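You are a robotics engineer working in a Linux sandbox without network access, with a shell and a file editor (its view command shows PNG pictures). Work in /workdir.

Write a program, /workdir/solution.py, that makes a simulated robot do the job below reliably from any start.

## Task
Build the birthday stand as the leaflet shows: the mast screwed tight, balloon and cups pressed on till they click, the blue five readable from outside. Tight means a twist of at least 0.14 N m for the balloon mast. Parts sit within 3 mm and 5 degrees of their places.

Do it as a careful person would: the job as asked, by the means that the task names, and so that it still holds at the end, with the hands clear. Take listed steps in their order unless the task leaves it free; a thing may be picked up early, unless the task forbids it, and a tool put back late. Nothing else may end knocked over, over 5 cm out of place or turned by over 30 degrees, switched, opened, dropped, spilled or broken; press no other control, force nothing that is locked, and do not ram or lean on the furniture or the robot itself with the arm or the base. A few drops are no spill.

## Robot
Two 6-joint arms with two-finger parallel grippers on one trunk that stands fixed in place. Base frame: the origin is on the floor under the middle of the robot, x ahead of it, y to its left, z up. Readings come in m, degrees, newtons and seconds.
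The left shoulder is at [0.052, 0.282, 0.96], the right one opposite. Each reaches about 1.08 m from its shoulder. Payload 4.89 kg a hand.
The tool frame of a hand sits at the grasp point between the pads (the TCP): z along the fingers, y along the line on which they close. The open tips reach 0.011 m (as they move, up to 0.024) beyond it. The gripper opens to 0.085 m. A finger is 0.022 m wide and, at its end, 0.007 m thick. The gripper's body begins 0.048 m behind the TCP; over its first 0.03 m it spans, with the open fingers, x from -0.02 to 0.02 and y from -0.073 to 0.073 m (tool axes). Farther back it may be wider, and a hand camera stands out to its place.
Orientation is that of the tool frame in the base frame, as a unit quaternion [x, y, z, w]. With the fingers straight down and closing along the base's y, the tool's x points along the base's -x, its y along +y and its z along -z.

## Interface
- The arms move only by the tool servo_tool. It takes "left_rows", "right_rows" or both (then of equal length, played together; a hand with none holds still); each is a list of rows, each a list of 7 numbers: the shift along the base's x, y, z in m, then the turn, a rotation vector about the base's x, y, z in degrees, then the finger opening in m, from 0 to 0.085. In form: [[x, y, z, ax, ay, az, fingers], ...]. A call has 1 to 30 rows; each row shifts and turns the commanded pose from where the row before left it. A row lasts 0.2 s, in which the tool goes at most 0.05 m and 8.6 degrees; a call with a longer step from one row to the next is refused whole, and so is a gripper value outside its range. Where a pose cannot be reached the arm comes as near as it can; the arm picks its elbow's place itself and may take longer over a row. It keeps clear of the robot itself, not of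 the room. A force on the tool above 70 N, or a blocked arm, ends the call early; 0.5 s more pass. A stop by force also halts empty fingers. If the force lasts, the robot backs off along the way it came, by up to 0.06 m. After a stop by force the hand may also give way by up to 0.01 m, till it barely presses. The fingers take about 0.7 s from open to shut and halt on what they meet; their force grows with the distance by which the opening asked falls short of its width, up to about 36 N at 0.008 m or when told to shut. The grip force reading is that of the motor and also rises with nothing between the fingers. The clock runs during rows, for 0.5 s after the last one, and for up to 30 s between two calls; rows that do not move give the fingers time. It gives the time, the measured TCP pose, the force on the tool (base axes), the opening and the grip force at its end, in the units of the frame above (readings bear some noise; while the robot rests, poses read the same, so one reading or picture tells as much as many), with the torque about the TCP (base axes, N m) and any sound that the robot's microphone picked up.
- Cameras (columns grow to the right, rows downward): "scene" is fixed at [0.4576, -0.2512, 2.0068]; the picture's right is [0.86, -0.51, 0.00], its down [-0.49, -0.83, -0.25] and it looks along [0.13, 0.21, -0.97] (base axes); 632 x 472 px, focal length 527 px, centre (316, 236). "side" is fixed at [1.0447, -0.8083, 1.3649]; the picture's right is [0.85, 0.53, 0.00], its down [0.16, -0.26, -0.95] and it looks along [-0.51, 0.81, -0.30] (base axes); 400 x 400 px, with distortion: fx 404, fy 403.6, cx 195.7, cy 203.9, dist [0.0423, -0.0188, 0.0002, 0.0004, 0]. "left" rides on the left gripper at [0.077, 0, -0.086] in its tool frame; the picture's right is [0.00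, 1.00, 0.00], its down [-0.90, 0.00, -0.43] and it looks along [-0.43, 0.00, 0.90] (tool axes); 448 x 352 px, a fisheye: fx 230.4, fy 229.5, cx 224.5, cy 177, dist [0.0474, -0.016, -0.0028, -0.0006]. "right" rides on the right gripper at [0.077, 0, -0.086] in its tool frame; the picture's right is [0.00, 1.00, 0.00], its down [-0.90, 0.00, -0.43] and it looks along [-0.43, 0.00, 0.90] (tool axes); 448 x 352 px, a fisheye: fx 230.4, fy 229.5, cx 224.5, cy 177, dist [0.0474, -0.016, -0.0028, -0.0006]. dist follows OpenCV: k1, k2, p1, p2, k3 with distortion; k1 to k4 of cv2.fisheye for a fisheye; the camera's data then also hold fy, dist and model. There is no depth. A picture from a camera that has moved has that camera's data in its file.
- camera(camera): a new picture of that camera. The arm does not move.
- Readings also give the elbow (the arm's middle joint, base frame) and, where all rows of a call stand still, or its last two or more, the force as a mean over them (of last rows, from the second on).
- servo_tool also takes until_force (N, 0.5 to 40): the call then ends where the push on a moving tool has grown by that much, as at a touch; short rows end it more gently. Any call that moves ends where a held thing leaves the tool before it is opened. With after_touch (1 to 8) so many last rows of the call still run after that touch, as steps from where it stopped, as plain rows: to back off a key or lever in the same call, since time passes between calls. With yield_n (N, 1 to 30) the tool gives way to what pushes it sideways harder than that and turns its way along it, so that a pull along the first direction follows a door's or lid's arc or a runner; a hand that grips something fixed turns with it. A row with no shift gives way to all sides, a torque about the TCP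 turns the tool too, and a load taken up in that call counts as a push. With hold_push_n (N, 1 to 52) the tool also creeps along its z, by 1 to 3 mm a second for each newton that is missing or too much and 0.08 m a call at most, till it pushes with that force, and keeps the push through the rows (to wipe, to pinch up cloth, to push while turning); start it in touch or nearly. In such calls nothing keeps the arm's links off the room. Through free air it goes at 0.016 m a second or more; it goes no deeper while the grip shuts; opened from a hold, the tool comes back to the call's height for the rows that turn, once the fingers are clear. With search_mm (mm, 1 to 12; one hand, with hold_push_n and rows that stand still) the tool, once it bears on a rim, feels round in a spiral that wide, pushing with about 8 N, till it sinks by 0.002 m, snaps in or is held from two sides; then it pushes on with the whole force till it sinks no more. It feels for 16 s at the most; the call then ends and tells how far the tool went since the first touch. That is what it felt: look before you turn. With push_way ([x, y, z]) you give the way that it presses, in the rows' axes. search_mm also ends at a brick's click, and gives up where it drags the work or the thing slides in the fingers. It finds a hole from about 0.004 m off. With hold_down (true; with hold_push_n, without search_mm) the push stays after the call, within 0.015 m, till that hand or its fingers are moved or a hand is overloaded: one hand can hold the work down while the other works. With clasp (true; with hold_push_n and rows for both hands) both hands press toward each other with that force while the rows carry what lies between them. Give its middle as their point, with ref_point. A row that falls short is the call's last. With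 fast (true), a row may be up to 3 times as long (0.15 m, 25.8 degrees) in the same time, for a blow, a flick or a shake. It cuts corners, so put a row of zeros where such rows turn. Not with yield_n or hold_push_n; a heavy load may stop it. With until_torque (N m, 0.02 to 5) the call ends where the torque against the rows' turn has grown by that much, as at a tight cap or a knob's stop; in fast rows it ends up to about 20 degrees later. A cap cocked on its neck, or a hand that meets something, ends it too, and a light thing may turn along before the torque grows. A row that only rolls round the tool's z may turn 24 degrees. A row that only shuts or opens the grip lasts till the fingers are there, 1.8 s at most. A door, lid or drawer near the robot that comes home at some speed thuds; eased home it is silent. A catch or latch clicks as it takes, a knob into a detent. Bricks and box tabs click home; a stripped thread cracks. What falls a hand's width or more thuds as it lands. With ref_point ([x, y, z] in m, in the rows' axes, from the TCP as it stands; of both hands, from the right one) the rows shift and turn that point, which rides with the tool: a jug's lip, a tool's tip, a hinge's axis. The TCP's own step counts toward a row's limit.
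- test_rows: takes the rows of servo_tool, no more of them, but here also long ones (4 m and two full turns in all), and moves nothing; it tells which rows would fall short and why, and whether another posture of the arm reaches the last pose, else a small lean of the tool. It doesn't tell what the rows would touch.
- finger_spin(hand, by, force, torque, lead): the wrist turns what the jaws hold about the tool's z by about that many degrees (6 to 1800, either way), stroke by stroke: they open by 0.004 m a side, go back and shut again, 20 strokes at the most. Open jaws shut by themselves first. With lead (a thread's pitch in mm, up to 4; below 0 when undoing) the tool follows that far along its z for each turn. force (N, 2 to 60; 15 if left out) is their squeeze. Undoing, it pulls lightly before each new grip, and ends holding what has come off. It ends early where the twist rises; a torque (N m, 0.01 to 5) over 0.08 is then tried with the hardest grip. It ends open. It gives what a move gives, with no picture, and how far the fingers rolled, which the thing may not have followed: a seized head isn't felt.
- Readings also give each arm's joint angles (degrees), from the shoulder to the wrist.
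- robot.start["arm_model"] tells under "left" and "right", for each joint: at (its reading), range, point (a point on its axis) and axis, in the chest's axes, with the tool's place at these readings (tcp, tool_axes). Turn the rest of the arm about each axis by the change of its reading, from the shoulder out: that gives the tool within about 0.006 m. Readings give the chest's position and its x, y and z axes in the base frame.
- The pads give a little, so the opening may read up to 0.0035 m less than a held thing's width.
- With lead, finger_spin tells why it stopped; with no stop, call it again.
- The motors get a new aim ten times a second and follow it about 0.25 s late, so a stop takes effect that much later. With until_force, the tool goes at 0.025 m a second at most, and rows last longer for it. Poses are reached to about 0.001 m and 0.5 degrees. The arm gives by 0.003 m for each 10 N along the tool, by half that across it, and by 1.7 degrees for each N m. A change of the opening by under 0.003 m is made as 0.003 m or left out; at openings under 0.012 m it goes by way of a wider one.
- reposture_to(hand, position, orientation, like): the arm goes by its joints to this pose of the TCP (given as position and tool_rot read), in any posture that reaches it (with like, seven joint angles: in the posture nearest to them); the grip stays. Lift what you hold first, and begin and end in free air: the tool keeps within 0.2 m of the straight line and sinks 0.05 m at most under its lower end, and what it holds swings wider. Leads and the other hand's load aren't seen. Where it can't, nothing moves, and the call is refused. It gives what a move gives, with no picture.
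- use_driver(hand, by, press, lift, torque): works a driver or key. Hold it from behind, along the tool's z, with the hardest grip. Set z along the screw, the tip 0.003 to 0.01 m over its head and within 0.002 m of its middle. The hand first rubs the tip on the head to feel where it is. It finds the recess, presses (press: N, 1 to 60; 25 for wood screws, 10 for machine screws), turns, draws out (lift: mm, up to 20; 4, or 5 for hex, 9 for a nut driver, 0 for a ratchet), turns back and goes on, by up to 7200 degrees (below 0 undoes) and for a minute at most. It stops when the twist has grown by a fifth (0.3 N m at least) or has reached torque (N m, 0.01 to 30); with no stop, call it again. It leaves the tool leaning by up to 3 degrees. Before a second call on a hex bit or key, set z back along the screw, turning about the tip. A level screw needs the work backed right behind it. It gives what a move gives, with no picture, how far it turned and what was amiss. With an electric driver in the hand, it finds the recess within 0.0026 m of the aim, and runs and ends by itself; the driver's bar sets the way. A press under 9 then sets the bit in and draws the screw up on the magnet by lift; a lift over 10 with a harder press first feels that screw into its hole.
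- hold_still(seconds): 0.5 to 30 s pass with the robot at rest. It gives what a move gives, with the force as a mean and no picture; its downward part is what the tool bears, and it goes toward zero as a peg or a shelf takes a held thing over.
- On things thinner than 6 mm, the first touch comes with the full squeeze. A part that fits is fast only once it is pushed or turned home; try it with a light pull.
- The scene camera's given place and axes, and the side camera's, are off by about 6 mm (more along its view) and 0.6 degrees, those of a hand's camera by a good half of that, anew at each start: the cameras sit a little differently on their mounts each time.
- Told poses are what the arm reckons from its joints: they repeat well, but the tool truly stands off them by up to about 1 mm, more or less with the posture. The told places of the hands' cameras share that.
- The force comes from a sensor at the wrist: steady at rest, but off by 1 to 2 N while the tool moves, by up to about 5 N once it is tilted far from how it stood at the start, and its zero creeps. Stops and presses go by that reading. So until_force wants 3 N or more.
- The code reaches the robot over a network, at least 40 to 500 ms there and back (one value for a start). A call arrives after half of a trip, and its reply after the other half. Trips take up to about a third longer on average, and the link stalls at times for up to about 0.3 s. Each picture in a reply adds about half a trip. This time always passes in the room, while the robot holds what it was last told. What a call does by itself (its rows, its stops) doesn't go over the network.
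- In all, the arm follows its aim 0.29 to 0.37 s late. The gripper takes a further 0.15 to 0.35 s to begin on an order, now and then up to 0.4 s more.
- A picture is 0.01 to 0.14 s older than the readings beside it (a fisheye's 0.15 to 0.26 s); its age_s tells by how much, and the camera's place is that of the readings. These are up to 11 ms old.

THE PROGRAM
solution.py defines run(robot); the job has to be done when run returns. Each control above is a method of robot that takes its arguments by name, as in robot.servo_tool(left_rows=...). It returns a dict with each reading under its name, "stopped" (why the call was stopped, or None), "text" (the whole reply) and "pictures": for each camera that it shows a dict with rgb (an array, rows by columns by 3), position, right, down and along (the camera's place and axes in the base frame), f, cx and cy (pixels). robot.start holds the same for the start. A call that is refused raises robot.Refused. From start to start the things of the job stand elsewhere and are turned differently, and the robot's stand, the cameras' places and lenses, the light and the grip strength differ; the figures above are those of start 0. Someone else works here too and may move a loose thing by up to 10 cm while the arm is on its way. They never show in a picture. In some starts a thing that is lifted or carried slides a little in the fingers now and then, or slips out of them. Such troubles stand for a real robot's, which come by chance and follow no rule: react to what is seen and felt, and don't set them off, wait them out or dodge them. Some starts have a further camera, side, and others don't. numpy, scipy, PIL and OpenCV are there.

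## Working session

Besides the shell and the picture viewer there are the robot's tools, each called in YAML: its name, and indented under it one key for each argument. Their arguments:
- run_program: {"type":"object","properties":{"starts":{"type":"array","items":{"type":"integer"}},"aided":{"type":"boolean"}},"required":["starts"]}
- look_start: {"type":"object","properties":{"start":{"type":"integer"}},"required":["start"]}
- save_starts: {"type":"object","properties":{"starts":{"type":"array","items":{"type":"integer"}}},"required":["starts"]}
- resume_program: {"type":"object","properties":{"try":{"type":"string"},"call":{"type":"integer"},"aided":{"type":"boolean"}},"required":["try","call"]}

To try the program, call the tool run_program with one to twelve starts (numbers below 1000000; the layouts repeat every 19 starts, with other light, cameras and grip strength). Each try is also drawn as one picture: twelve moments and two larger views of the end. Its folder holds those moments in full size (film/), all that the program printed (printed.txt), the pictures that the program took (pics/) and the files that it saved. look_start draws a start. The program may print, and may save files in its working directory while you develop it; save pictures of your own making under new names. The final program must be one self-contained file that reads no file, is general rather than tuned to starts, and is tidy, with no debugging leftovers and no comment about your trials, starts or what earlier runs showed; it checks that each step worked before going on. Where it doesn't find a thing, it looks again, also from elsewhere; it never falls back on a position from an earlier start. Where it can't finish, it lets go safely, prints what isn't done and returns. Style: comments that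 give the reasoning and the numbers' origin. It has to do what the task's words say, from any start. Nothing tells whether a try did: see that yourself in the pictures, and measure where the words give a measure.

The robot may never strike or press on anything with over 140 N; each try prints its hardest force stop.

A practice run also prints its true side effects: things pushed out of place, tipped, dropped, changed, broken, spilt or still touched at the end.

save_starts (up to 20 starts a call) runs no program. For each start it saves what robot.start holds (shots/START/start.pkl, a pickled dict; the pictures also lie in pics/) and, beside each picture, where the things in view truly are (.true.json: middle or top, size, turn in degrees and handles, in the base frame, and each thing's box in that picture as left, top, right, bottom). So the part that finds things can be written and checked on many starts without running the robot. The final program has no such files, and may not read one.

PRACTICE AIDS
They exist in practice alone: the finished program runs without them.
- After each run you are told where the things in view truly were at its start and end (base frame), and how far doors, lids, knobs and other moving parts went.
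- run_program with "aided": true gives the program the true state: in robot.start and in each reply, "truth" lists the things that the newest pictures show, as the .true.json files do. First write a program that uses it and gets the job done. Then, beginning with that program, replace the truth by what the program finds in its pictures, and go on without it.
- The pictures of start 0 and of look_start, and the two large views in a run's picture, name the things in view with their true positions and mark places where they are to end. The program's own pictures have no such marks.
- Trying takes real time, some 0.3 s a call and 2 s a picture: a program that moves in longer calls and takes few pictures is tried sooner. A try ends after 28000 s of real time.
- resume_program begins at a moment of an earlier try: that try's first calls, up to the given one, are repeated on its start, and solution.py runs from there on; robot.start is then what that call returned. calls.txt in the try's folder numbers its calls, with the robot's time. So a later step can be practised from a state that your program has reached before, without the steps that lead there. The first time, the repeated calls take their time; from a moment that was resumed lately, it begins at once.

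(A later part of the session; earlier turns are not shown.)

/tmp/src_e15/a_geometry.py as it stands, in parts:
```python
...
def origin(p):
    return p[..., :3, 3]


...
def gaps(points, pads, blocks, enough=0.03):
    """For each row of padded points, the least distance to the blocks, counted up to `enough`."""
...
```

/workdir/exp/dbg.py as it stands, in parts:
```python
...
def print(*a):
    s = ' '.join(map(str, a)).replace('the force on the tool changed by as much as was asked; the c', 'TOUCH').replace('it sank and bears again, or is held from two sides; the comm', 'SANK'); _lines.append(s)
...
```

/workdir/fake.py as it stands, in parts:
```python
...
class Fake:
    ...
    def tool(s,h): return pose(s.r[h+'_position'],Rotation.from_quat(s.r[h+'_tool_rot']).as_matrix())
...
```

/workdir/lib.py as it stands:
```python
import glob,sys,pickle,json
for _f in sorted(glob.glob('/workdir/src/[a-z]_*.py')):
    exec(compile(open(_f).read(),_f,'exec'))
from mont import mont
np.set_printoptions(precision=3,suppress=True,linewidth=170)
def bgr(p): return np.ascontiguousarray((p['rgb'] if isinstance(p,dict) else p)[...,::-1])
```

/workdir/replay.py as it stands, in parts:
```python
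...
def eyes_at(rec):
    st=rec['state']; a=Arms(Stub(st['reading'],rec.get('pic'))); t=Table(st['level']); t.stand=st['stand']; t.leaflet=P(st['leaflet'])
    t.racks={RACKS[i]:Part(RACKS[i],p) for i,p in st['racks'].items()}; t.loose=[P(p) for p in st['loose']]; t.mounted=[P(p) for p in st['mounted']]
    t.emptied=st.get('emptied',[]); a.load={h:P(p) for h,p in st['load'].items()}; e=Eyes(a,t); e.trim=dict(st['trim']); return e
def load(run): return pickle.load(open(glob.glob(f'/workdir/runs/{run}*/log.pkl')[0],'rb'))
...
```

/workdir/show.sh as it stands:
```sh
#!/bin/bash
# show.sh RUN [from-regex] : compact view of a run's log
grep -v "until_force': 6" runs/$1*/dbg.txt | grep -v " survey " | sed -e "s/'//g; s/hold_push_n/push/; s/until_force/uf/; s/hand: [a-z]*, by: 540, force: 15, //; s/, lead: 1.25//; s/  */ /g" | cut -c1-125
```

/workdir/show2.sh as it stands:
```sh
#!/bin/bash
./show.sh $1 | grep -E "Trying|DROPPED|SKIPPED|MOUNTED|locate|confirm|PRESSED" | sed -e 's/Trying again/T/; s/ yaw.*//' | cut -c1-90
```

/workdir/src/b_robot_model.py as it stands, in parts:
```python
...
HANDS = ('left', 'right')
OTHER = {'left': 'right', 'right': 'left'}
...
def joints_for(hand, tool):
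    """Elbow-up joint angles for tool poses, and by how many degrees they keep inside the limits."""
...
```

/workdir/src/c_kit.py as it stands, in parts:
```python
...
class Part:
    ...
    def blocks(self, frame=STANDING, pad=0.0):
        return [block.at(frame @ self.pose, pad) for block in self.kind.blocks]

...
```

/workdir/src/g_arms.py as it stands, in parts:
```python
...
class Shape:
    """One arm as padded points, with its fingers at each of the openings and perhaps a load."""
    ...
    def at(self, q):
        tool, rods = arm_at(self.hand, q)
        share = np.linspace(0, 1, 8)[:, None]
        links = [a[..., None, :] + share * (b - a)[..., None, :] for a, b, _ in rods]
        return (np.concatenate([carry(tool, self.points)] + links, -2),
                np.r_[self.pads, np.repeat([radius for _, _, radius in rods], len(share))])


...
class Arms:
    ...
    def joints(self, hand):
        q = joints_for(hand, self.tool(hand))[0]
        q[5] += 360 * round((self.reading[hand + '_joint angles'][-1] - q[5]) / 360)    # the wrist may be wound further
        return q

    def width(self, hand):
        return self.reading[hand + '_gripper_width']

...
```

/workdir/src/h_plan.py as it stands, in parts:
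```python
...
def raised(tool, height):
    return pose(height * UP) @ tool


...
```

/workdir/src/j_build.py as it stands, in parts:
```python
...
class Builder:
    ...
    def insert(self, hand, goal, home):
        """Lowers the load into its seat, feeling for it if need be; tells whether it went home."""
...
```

```bash
cd /workdir && cat data.py | head -30; cat > /tmp/t40.py <<'E'
import sys; sys.path.insert(0,'/workdir')
from replay import *
L=load('031_start71')
for i,r in enumerate(L):
    if r['n']>=960: 
        e=eyes_at(r); a=e.arms
        g=[gaps(*Shape(h,[a.width(h)]).at(a.joints(h)), a.blocks(OTHER[h]),0.2) for h in HANDS]
        print(i,r['what'],r['n'],r.get('ok'),np.round(origin(a.tool('left')),3),np.round(origin(a.tool('right')),3),np.round(g,3), np.round(a.joints('left')), np.round(a.joints('right')))
        if r['n']>995: break
E
python3 /tmp/t40.py
```

```text
from lib import *
def start(n): return pickle.load(open(f'/workdir/shots/{n}/start.pkl','rb'))
def things(n,cam=None):
    T={}
    for f in sorted(glob.glob(f'/workdir/shots/{n}/pics/*{cam or ""}.true.json')):
        for t in json.load(open(f))['things']: T[(t['name'],tuple(t['centre']))]=t
    return list(T.values())
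NAMES={'birthday stand':'stand','birthday candle':'candle','wooden five':'five','wooden heart':'heart','wooden star':'star','candle cup':'cup','balloon mast':'mast','wooden balloon':'balloon'}
def standof(n):
    t=[t for t in things(n) if 'stand' in t['name']][0]
    return pose(np.r_[t['centre'][:2],0.996])@turn('z',t['yaw'])
def startview(n,cam='scene'):
    st=start(n); v=View(st['pictures'][cam])
    for h in HANDS:
        T=pose(st[h+'_position'],Rotation.from_quat(st[h+'_tool_rot']).as_matrix())
        v.cover([b.at(STANDING,0.008 if cam=='scene' else 0.003).corners() for b in arm_blocks(h,joints_for(h,T)[0],0.085)[(6 if cam==h else 0):]])
    return v
def evid(v,names):
    pal={'balloon':(255,0,200),'five':(255,120,0),'heart':(0,0,255),'candle':(200,170,255),'star':(0,255,0),'cup':(0,160,255),'mast':(255,255,255),'leaflet':(120,120,120),'rack':(40,70,130),'hole':(255,255,0),'mark':(255,255,255)}
    im=np.zeros(v.size+(3,),np.float32)
    for k in names: e=v.shown[k][...,None]; im=im*(1-e)+e*pal[k]
    im[v.hidden>0]=im[v.hidden>0]*0.3+(0,50,0)
    return im.astype(np.uint8)
def drawpart(im,v,part,frame=STANDING,sc=1,col=(0,255,0),corner=(0,0),hidden=None):
    p,_=outline(v,part.pieces(frame),np.zeros(v.size,np.uint8) if hidden is None else hidden)
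    for u in v.project(p):
        x,y=((u-corner+0.5)*sc-0.5).round().astype(int)
        if 0<=y<im.shape[0] and 0<=x<im.shape[1]: im[y,x]=col
def crop(v,mid,half,size,parts=(),gamma=1):
    c=np.round(v.project(mid)-half); sc=size/(2*half)
315 look 960 True [ 0.556 -0.059  1.096] [ 0.609 -0.152  1.14 ] [0.067 0.067] [ 21.  14. 113. 180.  57. -22.] [  -5.   30.   63.   34.   40. -155.]
316 measure_load 962 True [ 0.556 -0.059  1.096] [ 0.609 -0.152  1.14 ] [0.067 0.067] [ 21.  14. 113. 180.  57. -22.] [  -5.   30.   63.   34.   40. -155.]
317 aim 968 True [ 0.532 -0.018  1.123] [ 0.584 -0.107  1.122] [0.049 0.049] [ 18.   5. 118. 176.  54. -25.] [  -2.   27.   72.   42.   36. -152.]
318 look 978 True [0.574 0.068 1.096] [0.746 0.104 1.08 ] [0.017 0.02 ] [ 32.  11. 117. 184. 118.  48.] [ 39.  55.  28.  91. 129.  76.]
319 look 980 True [0.574 0.068 1.096] [0.746 0.104 1.08 ] [0.017 0.02 ] [ 32.  11. 117. 184. 118.  48.] [ 39.  55.  28.  91. 129.  76.]
320 measure_load 982 True [0.574 0.068 1.096] [0.746 0.104 1.08 ] [0.017 0.02 ] [ 32.  11. 117. 184. 118.  48.] [ 39.  55.  28.  91. 129.  76.]
321 mount 989 None [0.574 0.068 1.096] [0.736 0.115 1.08 ] [0.012 0.016] [ 32.  11. 117. 184. 118.  48.] [ 40.  55.  29.  92. 130.  77.]
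322 aim 989 None [0.574 0.068 1.096] [0.736 0.115 1.08 ] [0.012 0.016] [ 32.  11. 117. 184. 118.  48.] [ 40.  55.  29.  92. 130.  77.]
323 mount 990 None [0.574 0.068 1.096] [0.736 0.115 1.08 ] [0.012 0.016] [ 32.  11. 117. 184. 118.  48.] [ 40.  55.  29.  92. 130.  77.]
324 aim 990 None [0.574 0.068 1.096] [0.736 0.115 1.08 ] [0.012 0.016] [ 32.  11. 117. 184. 118.  48.] [ 40.  55.  29.  92. 130.  77.]
325 mount 991 None [0.574 0.068 1.096] [0.736 0.115 1.08 ] [0.012 0.016] [ 32.  11. 117. 184. 118.  48.] [ 40.  55.  29.  92. 130.  77.]
326 aim 991 None [0.574 0.068 1.096] [0.736 0.115 1.08 ] [0.012 0.016] [ 32.  11. 117. 184. 118.  48.] [ 40.  55.  29.  92. 130.  77.]
327 mount 992 None [0.574 0.068 1.096] [0.736 0.115 1.08 ] [0.012 0.016] [ 32.  11. 117. 184. 118.  48.] [ 40.  55.  29.  92. 130.  77.]
328 mount 993 None [0.574 0.068 1.096] [0.736 0.115 1.08 ] [0.012 0.016] [ 32.  11. 117. 184. 118.  48.] [ 40.  55.  29.  92. 130.  77.]
329 mount 994 None [0.574 0.068 1.096] [0.736 0.115 1.08 ] [0.012 0.016] [ 32.  11. 117. 184. 118.  48.] [ 40.  55.  29.  92. 130.  77.]
```

```bash
cd /workdir && cat > /tmp/t41.py <<'E'
import sys; sys.path.insert(0,'/workdir')
from replay import *
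import os
out=[]
for run in sorted(os.listdir('runs')):
    if run[:3] not in ('027','031'): continue
    L=load(run)
    for i,r in enumerate(L):
        if r['what']=='measure_load':
            e=eyes_at(r); a=e.arms; h=r['args'][0]
            g=gaps(*Shape(h,[a.width(h)]).at(a.joints(h)), a.blocks(OTHER[h]),0.2)
            low=joints_for(h,raised(a.tool(h),-0.05))[0]
            g2=gaps(*Shape(h,[a.width(h)]).at(low), a.blocks(OTHER[h]),0.2)
            if g>0: out.append((round(g2*1000),round(g*1000),run,r['n'],a.load[h].kind.name))
out.sort()
print(len(out)); print(*out[:40],sep='\n')
E
python3 /tmp/t41.py; for r in 74; do ./show2.sh 031_start$r | awk '/MOUNTED cup/{n++} n>=5' | head -120; done
```

```text
244
(-17, 20, '031_start71', 982, 'five')
(-7, 26, '031_start75', 1079, 'candle')
(-7, 28, '027_start61', 933, 'candle')
(-2, 32, '031_start74', 1194, 'candle')
(0, 32, '027_start62', 808, 'candle')
(0, 34, '027_start64', 1122, 'candle')
(0, 35, '027_start67', 789, 'candle')
(0, 36, '027_start64', 1039, 'candle')
(2, 36, '031_start70', 1162, 'candle')
(2, 37, '027_start66', 615, 'candle')
(2, 38, '031_start70', 951, 'candle')
(4, 36, '031_start75', 223, 'cup')
(5, 39, '031_start74', 1036, 'candle')
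(7, 40, '031_start73', 898, 'candle')
(9, 30, '027_start62', 892, 'candle')
(9, 46, '027_start64', 1000, 'candle')
(11, 43, '027_start64', 772, 'cup')
(12, 34, '031_start75', 923, 'candle')
(13, 31, '031_start71', 96, 'mast')
(15, 31, '027_start67', 880, 'candle')
(15, 39, '027_start62', 502, 'cup')
(15, 48, '027_start67', 529, 'cup')
(17, 33, '031_start75', 94, 'mast')
(17, 49, '027_start61', 403, 'cup')
(18, 57, '031_start70', 469, 'cup')
(20, 36, '027_start60', 697, 'candle')
(21, 45, '031_start74', 1076, 'candle')
(21, 47, '027_start66', 575, 'candle')
(22, 39, '027_start63', 434, 'mast')
(22, 45, '031_start73', 938, 'candle')
(22, 46, '027_start63', 923, 'candle')
(23, 37, '027_start65', 698, 'candle')
(23, 52, '027_start66', 535, 'candle')
(24, 39, '027_start67', 190, 'mast')
(25, 36, '027_start63', 1002, 'candle')
(25, 37, '031_start74', 84, 'mast')
(25, 40, '031_start72', 895, 'candle')
(26, 40, '031_start70', 1050, 'candle')
(27, 38, '031_start72', 935, 'candle')
(27, 42, '027_start63', 1050, 'candle')
MOUNTED cup felt True
 #481 confirm star 0.44 err [-2.2 -1.4 0.3] tilt 0.0/0
 #486 locate 0.54 err [ 0. -0.1 0.3] tilt 0.2/0
DROPPED star at [ 0.7431 -0.0977 1.079 ] share 0.49
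T: dropped.
 #507 confirm star 0.55 err [-1.9 15.7 6.3] tilt 0.0/144
T: the views of the star disagree.
 #523 confirm star 0.33 err [-182.2 -5.1 32.3] tilt 0.0/144
T: the views of the star disagree.
T: the star is not where it was seen.
T: the star is not where it was seen.
 #580 confirm star 0.51 err [-201.3 197.3 32.3] tilt 0.0/144
T: the views of the star disagree.
T: no star is to be seen.
 #601 confirm star 0.54 err [-1.5 15.7 6.3] tilt 0.0/144
 #606 locate 0.40 err [ 4.1 -2.8 -12.9] tilt 4.5/144
 #611 locate 0.45 err [ 3.9 0.2 -9.4] tilt 0.8/144
MOUNTED star felt True
 #644 confirm heart 0.71 err [-0.1 -0.2 -0.2] tilt 0.0/0
 #649 locate 0.58 err [-0.6 -0.5 0.3] tilt 0.1/0
DROPPED heart at [ 0.7588 -0.1434 1.089 ] share 0.10
T: dropped.
 #669 confirm heart 0.73 err [-0.9 0.3 0.3] tilt 90.0/90
 #675 locate 0.70 err [ 0. -0.4 0.9] tilt 90.0/90
T: the heart had to be pushed into the open.
 #693 confirm heart 0.74 err [-0.4 -1. 0.3] tilt 90.0/90
 #698 locate 0.71 err [-0.2 -0.9 0.7] tilt 90.0/90
 #704 locate 0.70 err [-0.4 -0.9 0.8] tilt 89.9/90
T: the heart has to be taken anew.
 #721 confirm heart 0.74 err [-0.8 -1.1 0.3] tilt 90.0/90
 #726 locate 0.70 err [-0.9 -1.1 0.3] tilt 90.0/90
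 #732 locate 0.67 err [-0.8 -1.1 0.3] tilt 89.9/90
T: the heart has to be taken anew.
 #749 confirm heart 0.74 err [-0.4 -1.2 0.3] tilt 90.0/90
 #754 locate 0.69 err [-0.4 -1. 0.4] tilt 90.0/90
 #760 locate 0.70 err [-0.6 -1. 0.5] tilt 90.0/90
T: the heart has to be taken anew.
 #777 confirm heart 0.74 err [-0.5 -1.1 0.3] tilt 90.0/90
 #782 locate 0.69 err [-0.4 -1.1 0.5] tilt 90.0/90
 #788 locate 0.67 err [-0.3 -1. 0.5] tilt 89.9/90
T: the heart has to be taken anew.
 #805 confirm heart 0.73 err [-0.6 -1.2 0.3] tilt 90.0/90
 #810 locate 0.70 err [-0.6 -1.1 0.4] tilt 89.9/90
 #816 locate 0.71 err [-0.7 -1. 0.4] tilt 89.8/90
T: the heart has to be taken anew.
 #833 confirm heart 0.71 err [-1. -0.5 0.3] tilt 90.0/90
 #838 locate 0.69 err [-0.9 -0.5 0.5] tilt 89.9/90
 #844 locate 0.66 err [-0.9 -0.3 0.3] tilt 90.0/90
T: the heart has to be taken anew.
 #861 confirm heart 0.73 err [-0.7 -1.1 0.3] tilt 90.0/90
 #866 locate 0.70 err [-0.4 -1.2 0.6] tilt 90.0/90
 #872 locate 0.71 err [-0.5 -1.2 0.6] tilt 89.9/90
T: the heart has to be taken anew.
SKIPPED heart
 #889 confirm five 0.82 err [-0.2 -0.7 0.3] tilt 0.0/0
 #895 locate 0.73 err [-0.2 -0.9 0.6] tilt 0.5/0
DROPPED five at [ 0.5762 -0.1289 1.0779] share 0.41
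T: dropped.
 #912 confirm five 0.60 err [-22.3 3.6 28.3] tilt 0.0/90
 #922 locate 0.49 err [ 1.4 -0.4 4.3] tilt 99.3/90
 #928 locate 0.66 err [ 0.5 -0.6 0.3] tilt 89.9/90
MOUNTED five felt True
 #980 confirm candle 0.79 err [-0.2 -1.3 0.3] tilt 0.0/0
 #985 locate 0.73 err [-0.4 -1.2 0.2] tilt 0.3/0
DROPPED candle at [0.6377 0.056 1.1516] share 0.42
T: dropped.
 #1007 confirm candle 0.69 err [-0.8 1. 0.3] tilt 0.0/0
 #1013 locate 0.65 err [-0.6 -0.1 0. ] tilt 0.3/0
MOUNTED candle felt True
 #1054 confirm candle 0.70 err [ 0.4 -0.8 0.3] tilt 0.0/0
 #1060 locate 0.62 err [ 0.2 -0.4 -0. ] tilt 0.3/0
MOUNTED candle felt True
 #1095 confirm candle 0.75 err [ 0.1 -2. 0.3] tilt 0.0/0
 #1100 locate 0.63 err [ 0.2 -0.1 0.4] tilt 0.3/0
MOUNTED candle felt True
 #1134 confirm candle 0.67 err [-0.3 -2.7 0.3] tilt 0.0/0
 #1139 locate 0.64 err [-0.4 -0.5 0.2] tilt 0.2/0
DROPPED candle at [ 0.4956 -0.0013 1.1044] share 0.50
T: dropped.
 #1159 confirm candle 0.73 err [-1.6 -0.8 0.3] tilt 0.0/0
 #1164 locate 0.75 err [-0.4 -0.1 0.9] tilt 0.2/0
T: the candle did not find its seat.
MOUNTED candle felt True
 #1212 confirm candle 0.43 err [ 14.8 -71.5 -27.7] tilt 0.0/0
T: the views of the candle disagree.
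 #1232 confirm candle 0.41 err [ 14.9 -74.3 -27.7] tilt 0.0/0
T: the views of the candle disagree.
 #1246 confirm candle 0.42 err [ 15. -73.2 -27.7] tilt 0.0/0
T: the views of the candle disagree.
 #1260 confirm candle 0.41 err [ 9.5 -53.7 -27.7] tilt 0.0/0
T: the views of the candle disagree.
 #1274 confirm candle 0.37 err [ 7.6 -60.1 -27.7] tilt 0.0/0
T: the views of the candle disagree.
 #1287 confirm candle 0.42 err [ 32.5 -84.6 -27.7] tilt 0.0/0
 #1293 locate 0.43 err [ 37.5 -59.1 -57.5] tilt 22.1/0
T: the views of the candle disagree.
 #1312 confirm candle 0.43 err [ 32.6 -83.8 -27.7] tilt 0.0/0
 #1318 locate 0.43 err [ 37.3 -59.2 -57.5] tilt 22.2/0
T: the views of the candle disagree.
 #1331 confirm candle 0.33 err [ 36.8 -95.6 -27.7] tilt 0.0/0
T: the views of the candle disagree.
 #1349 confirm candle 0.31 err [ 36. -97.1 -27.7] tilt 0.0/0
T: the views of the candle disagree.
SKIPPED candle
```

```bash
cd /workdir && ./show.sh 031_start74 | awk '/#601 confirm/,/MOUNTED star/' ; ./show.sh 031_start74 | awk '/#1159 confirm/,/#1212/'; cat src/c_kit.py
```

```text
 #601 confirm star 0.54 err [-1.5 15.7 6.3] tilt 0.0/144 yaw 45/-165.0
 #606 locate 0.40 err [ 4.1 -2.8 -12.9] tilt 4.5/144 yaw 19/-165.0
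 #611 locate 0.45 err [ 3.9 0.2 -9.4] tilt 0.8/144 yaw 14/-165.0
 #624 in right moved [-1.5 0.4 -0.1] 0.8 err [ -1.3 2.2 -10. ] tilt 0.5/144 yaw 99/-81.0
 #624 aimed tilt 1 stand [-0.5 -1. ] -0.1
 #627 t1411 r {uf: 4} p[ 0.726 -0.0151 1.0326] F[-0.3, -1.4, 2.0] w0.012 TOUCH 
 #634 seen_home True err [-1.7 2.6 -8.7] tilt 0.0/144 yaw 99/-81.0 stand [-0.6 -0.7] -0.0
MOUNTED star felt True
 #1159 confirm candle 0.73 err [-1.6 -0.8 0.3] tilt 0.0/0 yaw -0/-86.0
 #1164 locate 0.75 err [-0.4 -0.1 0.9] tilt 0.2/0 yaw -2/-86.0
 #1177 in left moved [ 0.6 -0.5 -0. ] 0.7 err [ 0.9 -1. 0.6] tilt 0.2/0 yaw -37/-75.0
 #1177 aimed tilt 10 stand [-0.2 -1.6] 0.9
 #1180 t2577 l {uf: 4} p[ 0.5382 -0.0438 1.0898] F[-0.2, 0.6, 0.0] w0.0127 TOUCH 
 #1181 t2579 l {push: 8} p[ 0.538 -0.0437 1.0896] F[-1.0, 1.1, 7.4] w0.0127 
 #1184 t2599 l {push: 8, search_mm: 3.5} p[ 0.5374 -0.043 1.0885] F[3.3, 1.7, 7.6] w0.0127 
Trying again: the candle did not find its seat.
 #1194 in left moved [4.2 0.1 1.8] 2.8 err [0.3 1. 1.6] tilt 2.9/5 yaw 70/35.0
 #1194 aimed tilt 7 stand [-0.3 -0.7] -0.2
 #1197 t2624 l {uf: 4} p[ 0.5418 -0.0509 1.0739] F[-1.6, -0.1, -0.4] w0.0127 TOUCH 
 #1204 seen_home True err [-0.2 0.4 0.3] tilt 0.0/0 yaw -81/34.0 stand [-0.3 -0.6] -0.3
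MOUNTED candle felt True
 #1212 confirm candle 0.43 err [ 14.8 -71.5 -27.7] tilt 0.0/0 yaw 0/-121.0

# ---------------------------------------------------------------------------------------------
# The kit. Sizes are in mm, measured in close pictures; each part's frame has its origin at the
# foot and z up the part as it stands when mounted.
# ---------------------------------------------------------------------------------------------

PAD_HALF = 11                               # half the width of a finger pad, mm


@dataclass(eq=False)
class Grip:
    tool: np.ndarray                        # the TCP in the part's frame
    width: float
    cost: float                             # 0 for the surest hold
    skew: float = 0.0                       # by this much the shutting fingers turn a lying part into line

    @property
    def approach(self):
        """The TCP in the part's frame before the fingers shut."""
        pivot = pose(carry(self.tool, (0, 0, fingertip(self.width))) * UP)
        return pivot @ turn('x', self.skew) @ inverse(pivot) @ self.tool


def grips_at(width, pitch, past, height, cost, sides):
    """Grips with the fingertips `past` the part's axis at `height`, the tool pitched from coaxial.

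    The camera may be on either side of the tool, and the tool may come from each of `sides`.
    """
    tips = pose((past * MM, 0, height * MM)) @ turn('y', -pitch) @ DOWN
    grips = []
    for tool in tips @ pose((0, 0, -fingertip(width * MM))) @ turn('z', [0, 180]):
        end_on = ramp(angle(origin(tool @ HAND_CAMERA) - origin(tips), UP), 30, 10)     # the part hides its own foot
        grips += [Grip(turn('z', side) @ tool, width * MM, cost + end_on) for side in sides]
    return grips


def corner_grips(width, stop, pitches, bites=(PAD_HALF,), cost=0.0, sides=(0,)):
    """Grips whose pads go no further along the part than `stop` and pass its axis by `bite`."""
    grips = []
    for pitch, bite in itertools.product(pitches, bites):
        sine, cosine = np.sin(np.radians(pitch)), np.cos(np.radians(pitch))
        grips += grips_at(width, pitch, bite - PAD_HALF * abs(cosine), stop + np.copysign(PAD_HALF * sine, cosine),
                          cost + (PAD_HALF - bite) / 8, sides)
    return grips


def centre_grips(width, height, pitches, depths, cost=0.0, sides=(0,)):
    """Grips on a bulge at `height`, with the fingertips `depth` beyond its middle."""
    grips = []
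    for pitch, depth in itertools.product(pitches, depths):
        sine, cosine = np.sin(np.radians(pitch)), np.cos(np.radians(pitch))
        grips += grips_at(width, pitch, depth * sine, height - depth * cosine,
                          cost + ((max(depths) - depth) / 4.5) ** 2, sides)
    return grips


def end_grips(size, past):
    """Grips on the two ends of a part, for one that lies with its side against something."""
    tools = pose((past * MM, 0, size / 2 * MM)) @ turn('y', -90) @ DOWN @ pose((0, 0, -fingertip(size * MM)))
    return [Grip(tool, size * MM, 3.0) for tool in tools @ turn('z', [90, -90])]


def askew(grips):
    """The same grips for a part that lies so that the hand cannot turn square to it."""
    return [Grip(grip.tool, grip.width, grip.cost + abs(skew) / 5, skew) for grip in grips for skew in (-34, -17, 17, 34)]


def turned(*profiles):
    """Convex pieces of a lathed part, each from a list of (height, radius)."""
    return [np.concatenate([circle(r, 20, z) for z, r in profile]) * MM for profile in profiles]


def sawn(*outlines):
    """Convex pieces of a figure cut from 12 mm board, each from a list of (x, height)."""
    return [np.array([(x, y, z) for x, z in outline for y in (-6, 6)]) * MM for outline in outlines]


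def arc(x, z, radius, degrees):
    return [(x + radius * np.cos(a), z + radius * np.sin(a)) for a in np.radians(degrees)]


@dataclass(eq=False)
class Kind:
    name: str
    pieces: list                            # the coloured body as convex pieces, for pictures
    blocks: list                            # the whole part as a few solids, for clearance
    twins: np.ndarray                       # turns about z that leave the part the same
    rests: list                             # the ways it can stand or lie, the usual one first
    grips: list = ()
    seat: float = 0.0                       # height of its foot over the stand's top when home
    entry: float = 0.0                      # height of its foot when it first meets its seat
    lean: float = 0.0                       # most that the tool may lean from upright while placing
    bare: list = ()                         # pieces of bare wood, which only show by their edges

    def __post_init__(self):
        self.body = np.concatenate(self.pieces)
        self.skin = np.concatenate([block.skin(7 * MM) for block in self.blocks]) if self.grips else self.body
        self.middle = (self.body.min(0) + self.body.max(0)) / 2
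        self.radius = length(self.body - self.middle).max()
        self.round = len(self.twins) > 2

    def lowest(self, p):
        return carry(p, self.skin)[:, 2].min()


ANY_WAY = turn('z', np.arange(0, 360, 15))
STANDING = np.eye(4)


def figure(name, outlines, half_width, top, across, twins):
    """A flat figure on a 15 x 12 mm peg; `across` is the width and height of a grip on its two edges.

    It is placed with the pads on its faces. The other grips are for when it has fallen.
    """
    peg, body = box((-7.5, -6, 0), (7.5, 6, 20)), box((-half_width, -6, 17), (half_width, 6, top))
    grips = (corner_grips(12, 27, (0, 10, 20, 30, 40), sides=(0, 180))
             + corner_grips(12, 14, (91, 120, 150), (4.5,), 2, sides=(0, 180))
             + corner_grips(15, 14, (91, 105, 120, 135, 165), (4.5,), 1, sides=(90, 270))
             + centre_grips(*across, (60, 90, 120), (4.5,), 3, sides=(90, 270)))
    return Kind(name, sawn(*outlines), [peg, body], turn('z', twins), [STANDING, turn('x', 90), turn('x', -90)],
                grips, -15 * MM, 0, 42, [peg.corners()])


MAST = Kind('mast', turned([(0, 17), (14.5, 17), (28, 7.2)], [(28, 7.2), (101, 7.2)]),
            [drum(17, 0, 17), drum(12, 17, 26), drum(7, 26, 101), drum(4, 101, 112)], ANY_WAY,
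            [turn('y', 97), STANDING],
            corner_grips(13.6, 74, (0,)) + corner_grips(13.6, 33, (45, 60, 75, 90), (9, 6.5, 4))
            + corner_grips(13.6, 55, (105, 120, 135), (9, 6.5, 4))
            + askew(corner_grips(13.6, 35, (45, 60), (5,)) + corner_grips(13.6, 55, (120, 135), (5,)))
            + centre_grips(34, 7, (60, 90, 120, 140), (9,), 2), 0, 12 * MM, 1)
BALLOON = Kind('balloon', turned([(0, 11.5), (2, 11.5), (5, 7)],
                                 [(5, 7), (8, 10.5), (15, 16), (22, 19), (31.5, 20.7), (40, 19), (46, 15.5), (51, 9.5), (54, 2)]),
               [drum(11.5, 0, 10), drum(16, 10, 49), drum(20, 22, 40), drum(8, 49, 54)], ANY_WAY,
               [turn('y', 79), STANDING],
               centre_grips(41, 31.5, np.arange(0, 136, 15), (13, 10, 7))
               + askew(centre_grips(41, 31.5, (45, 75, 105), (11,))) + end_grips(54, 10), 100 * MM, 112 * MM, 91)
CUP = Kind('cup', turned([(0, 7.5), (13, 7.5)], [(13, 14), (16.4, 16.6)], [(16, 9.5), (30.5, 9.6)]),
           [drum(7.5, 0, 13), drum(16, 13, 16.4), drum(9.5, 16.4, 30.5)], ANY_WAY,
           [STANDING, turn('y', 58), turn('y', 115), turn('y', 180)],
           corner_grips(19, 18, (0, 10, 20, 30)) + corner_grips(19, 22, (0,), cost=0.7)
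           + corner_grips(19, 18, (45, 60, 75, 89), (11, 7), 1)
           + corner_grips(15, 11, (100, 120, 140, 160, 180), (11, 7), 1), -14 * MM, 0, 31)
CUP_ENDS = 19 * MM, 15 * MM                 # widths of its tube and its peg
CUP_REVERSED = pose((0, 0, 29.4 * MM)) @ turn('x', 180)     # with the rim where it was
CANDLE = Kind('candle', turned([(0, 6.5), (80, 6.5), (92, 2.3)]), [drum(6.5, 0, 92)], ANY_WAY,
              [STANDING, turn('y', 90)],
              corner_grips(13, 50, (0, 10, 20, 30, 45)) + corner_grips(13, 46, (30, 45), (4.5,))
              + corner_grips(13, 12, (60, 75, 90), (4.5,)) + corner_grips(13, 34, (105, 120, 135), (4.5,)),
              2 * MM, 16.5 * MM, 46)
STAR = figure('star', [[(0, 35)] + arc(0, 35, 11.5, [a - 36]) + arc(0, 35, 23, [a]) + arc(0, 35, 11.5, [a + 36])
                       for a in range(90, 450, 72)], 22, 58, (43, 42), [0, 180])
HEART = figure('heart', [[(0, 19)] + arc(x, 44.5, 10.7, range(0, 360, 20)) for x in (-10, 10)], 21, 55, (41, 44.5), [0, 180])
FIVE_STROKE = [(11, 64), (-7.8, 64), (-8, 47.2)] + arc(-0.8, 36.7, 12.1, range(98, -161, -32))     # 7.5 mm wide
FIVE = figure('five', [arc(*a, 3.75, range(0, 360, 45)) + arc(*b, 3.75, range(0, 360, 45))
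                       for a, b in zip(FIVE_STROKE, FIVE_STROKE[1:])], 16, 68, (26.5, 53), [0])


def rack(half_length, half_width):
    board = box((-half_length, -half_width, 0), (half_length, half_width, RACK_HEIGHT / MM))
    return Kind('rack', [board.corners()], [board], turn('z', [0, 180]), [STANDING])


RACK_HEIGHT, RACK_HOLE = 19 * MM, 14 * MM   # a rack's thickness, and the depth of its holes
RACKS = rack(140, 53), rack(75, 35)
# The leaflet is an A3 sheet leaning back at 60 degrees. Its second solid takes in the prop behind it
# and leaves more room higher up, where an error in the lean tells.
LEAFLET = Kind('leaflet', [box((-210, 0, 0), (210, 300, 0)).at(turn('x', 60)).corners()],
               [block.at(turn('x', 60)) for block in (box((-210, 0, -3), (210, 300, 0)), box((-216, 70, -150), (216, 306, 6)))],
               turn('z', [0]), [STANDING])

# The stand: a disc with a stud in the middle and ten sites on a circle, two of them blank.
# Angles count from the direction in which its lettering reads.
STAND_RADIUS, STAND_HEIGHT, SITE_RADIUS = 115 * MM, 26 * MM, 92 * MM
ROUND_SITES, BLANK_SITES = (18, 90, 162, -126, -54), (-162, -18)
FIGURE_SITES = {STAR: 54, HEART: 126, FIVE: -90}          # as the leaflet's view from above shows


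@dataclass(eq=False)
class Part:
    kind: Kind
    pose: np.ndarray                        # in the base frame; on the stand or in a hand, in their frames
    score: float = 1.0
    sunk: float = 0.0                       # so much of its foot is out of sight in a hole

    def blocks(self, frame=STANDING, pad=0.0):
        return [block.at(frame @ self.pose, pad) for block in self.kind.blocks]

    def pieces(self, frame=STANDING, more=()):
        pieces = [*self.kind.pieces, *more]
        if self.sunk:
            pieces = [np.maximum(piece, [-1, -1, self.sunk]) for piece in pieces if piece[:, 2].max() > self.sunk]
        return [carry(frame @ self.pose, piece) for piece in pieces]

    def shape(self, frame=STANDING):
        return self.pieces(frame, self.kind.bare)

    def moved(self, frame):
        return replace(self, pose=frame @ self.pose)

    @property
    def middle(self):
        return carry(self.pose, self.kind.middle)

    @property
    def upset(self):
        """Whether it does not stand or lie in the way that is usual for its kind."""
        return abs(self.pose[2, 2] - self.kind.rests[0][2, 2]) > 0.3


def site_pose(site):
    """A site in the stand's frame. Its -y axis, and so a figure's front, looks outward."""
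    return turn('z', site) @ pose((SITE_RADIUS, 0, 0)) @ turn('z', 90)


def hole_at(site):
    """A hole's mouth, as a flat part in the stand's frame."""
    mouth = circle(7.85 * MM, 20) if site in ROUND_SITES else box((-8, -6.25, 0), (8, 6.25, 0)).corners()
    return Part(Kind('hole', [mouth], [], turn('z', [0]), []), site_pose(site))


HOLES = [hole_at(site) for site in (*ROUND_SITES, *FIGURE_SITES.values())]


def seated(kind, site=None):
    """A part at home, in the stand's frame."""
    place = STANDING if site is None else site_pose(site)
    return Part(kind, place @ pose((0, 0, kind.seat)), sunk=kind.entry - kind.seat if site is not None else 0.0)


def leaflet_steps():
    """The parts at their places, in the order in which the leaflet has them mounted."""
    return ([seated(MAST), seated(BALLOON)] + [seated(CUP, site) for site in ROUND_SITES]
            + [seated(kind, site) for kind, site in FIGURE_SITES.items()]
            + [seated(CANDLE, site) for site in ROUND_SITES])
```

View /workdir/runs/031_start74/film.png

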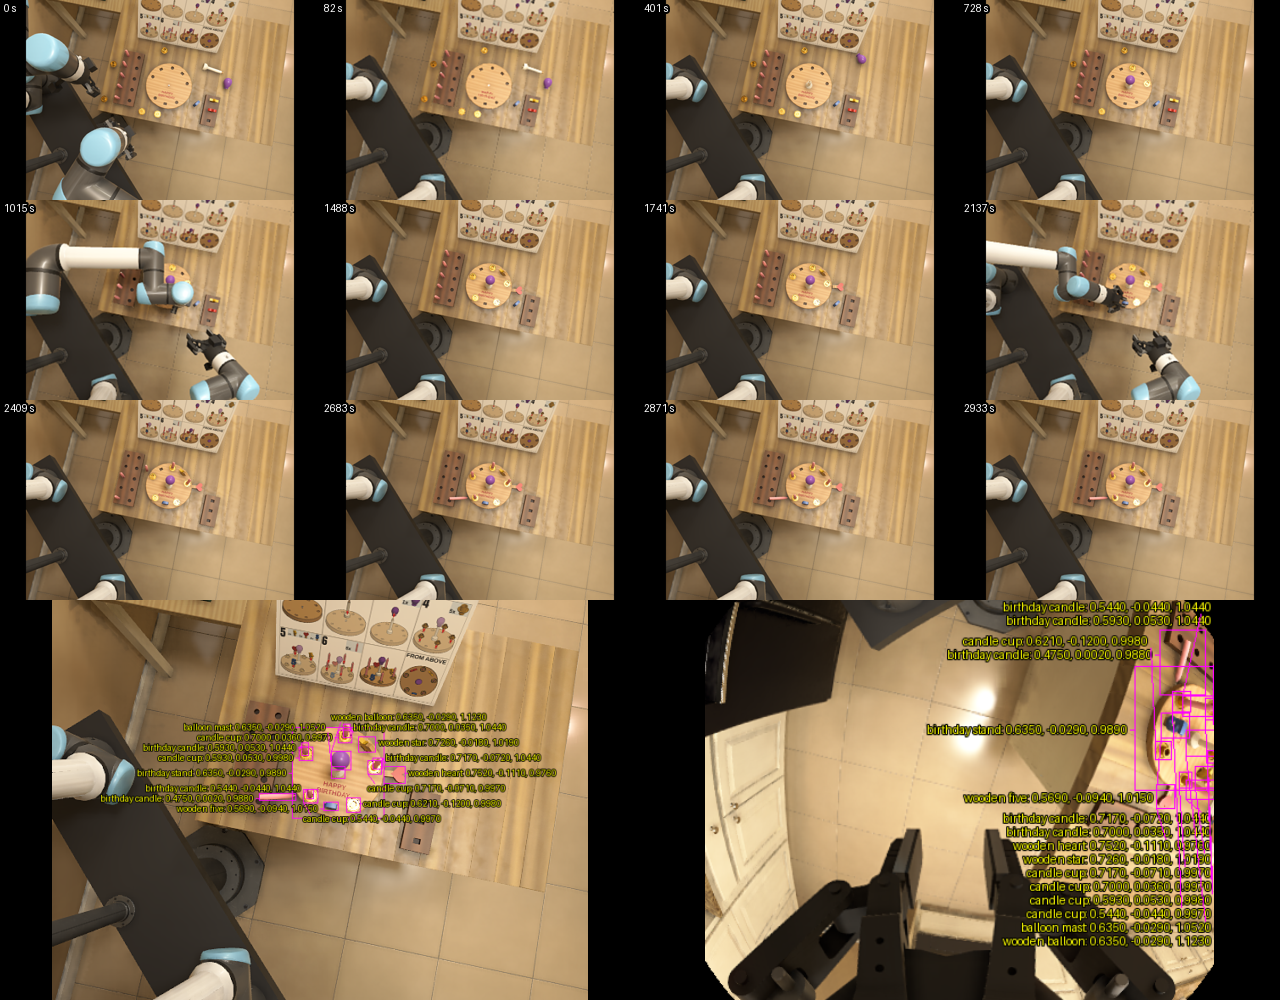

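```bash
cd /workdir && for d in runs/*/; do f=$d/dbg.txt; [ -f $f ] || continue; n=$(grep -c "left the tool\|has slipped out" $f); m=$(grep -c "^MOUNTED" $f); dr=$(grep -c DROPPED $f); if [ $n -gt 0 ]; then echo "$(basename $d) mounted=$m dropped=$dr: $(awk '/^MOUNTED/{k++} /confirm/{p=$3} /^ +#.*left the tool/{printf "%s(after %d,%s) ", p,k,$2}' $f)"; fi; done; echo; for d in runs/*/; do f=$d/dbg.txt; [ -f $f ] || continue; m=$(grep -c "^MOUNTED" $f); [ $m -ge 14 ] && echo -n "$(basename $d) "; done
```

```text
019_start20 mounted=5 dropped=0: 
019_start21 mounted=1 dropped=0: balloon(after 1,t284) 
019_start25 mounted=5 dropped=0: balloon(after 1,t313) 
021_start20 mounted=15 dropped=0: cup(after 3,t607) 
021_start25 mounted=0 dropped=0: mast(after 0,t98) 
025_start25 mounted=9 dropped=9: cup(after 4,t2035) 
025_start28 mounted=0 dropped=1: mast(after 0,t118) mast(after 0,t239) 
025_start29 mounted=9 dropped=9: mast(after 0,t193) cup(after 4,t1793) 
026_start31 mounted=0 dropped=11: candle(after 0,t678) candle(after 0,t801) 
026_start33 mounted=0 dropped=11: candle(after 0,t728) candle(after 0,t778) candle(after 0,t842) 
026_start35 mounted=0 dropped=12: balloon(after 0,t186) star(after 0,t522) 
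026_start36 mounted=0 dropped=11: cup(after 0,t309) 
026_start37 mounted=0 dropped=11: mast(after 0,t100) 
027_start63 mounted=15 dropped=0: mast(after 0,t156) 
027_start64 mounted=15 dropped=0: cup(after 6,t1513) 
031_start75 mounted=15 dropped=9: five(after 9,t1720) 

018_start0 020_start21 021_start20 021_start22 021_start24 027_start60 027_start61 027_start62 027_start63 027_start64 027_start65 027_start66 027_start67 031_start70 031_start72 031_start73 031_start75 
```

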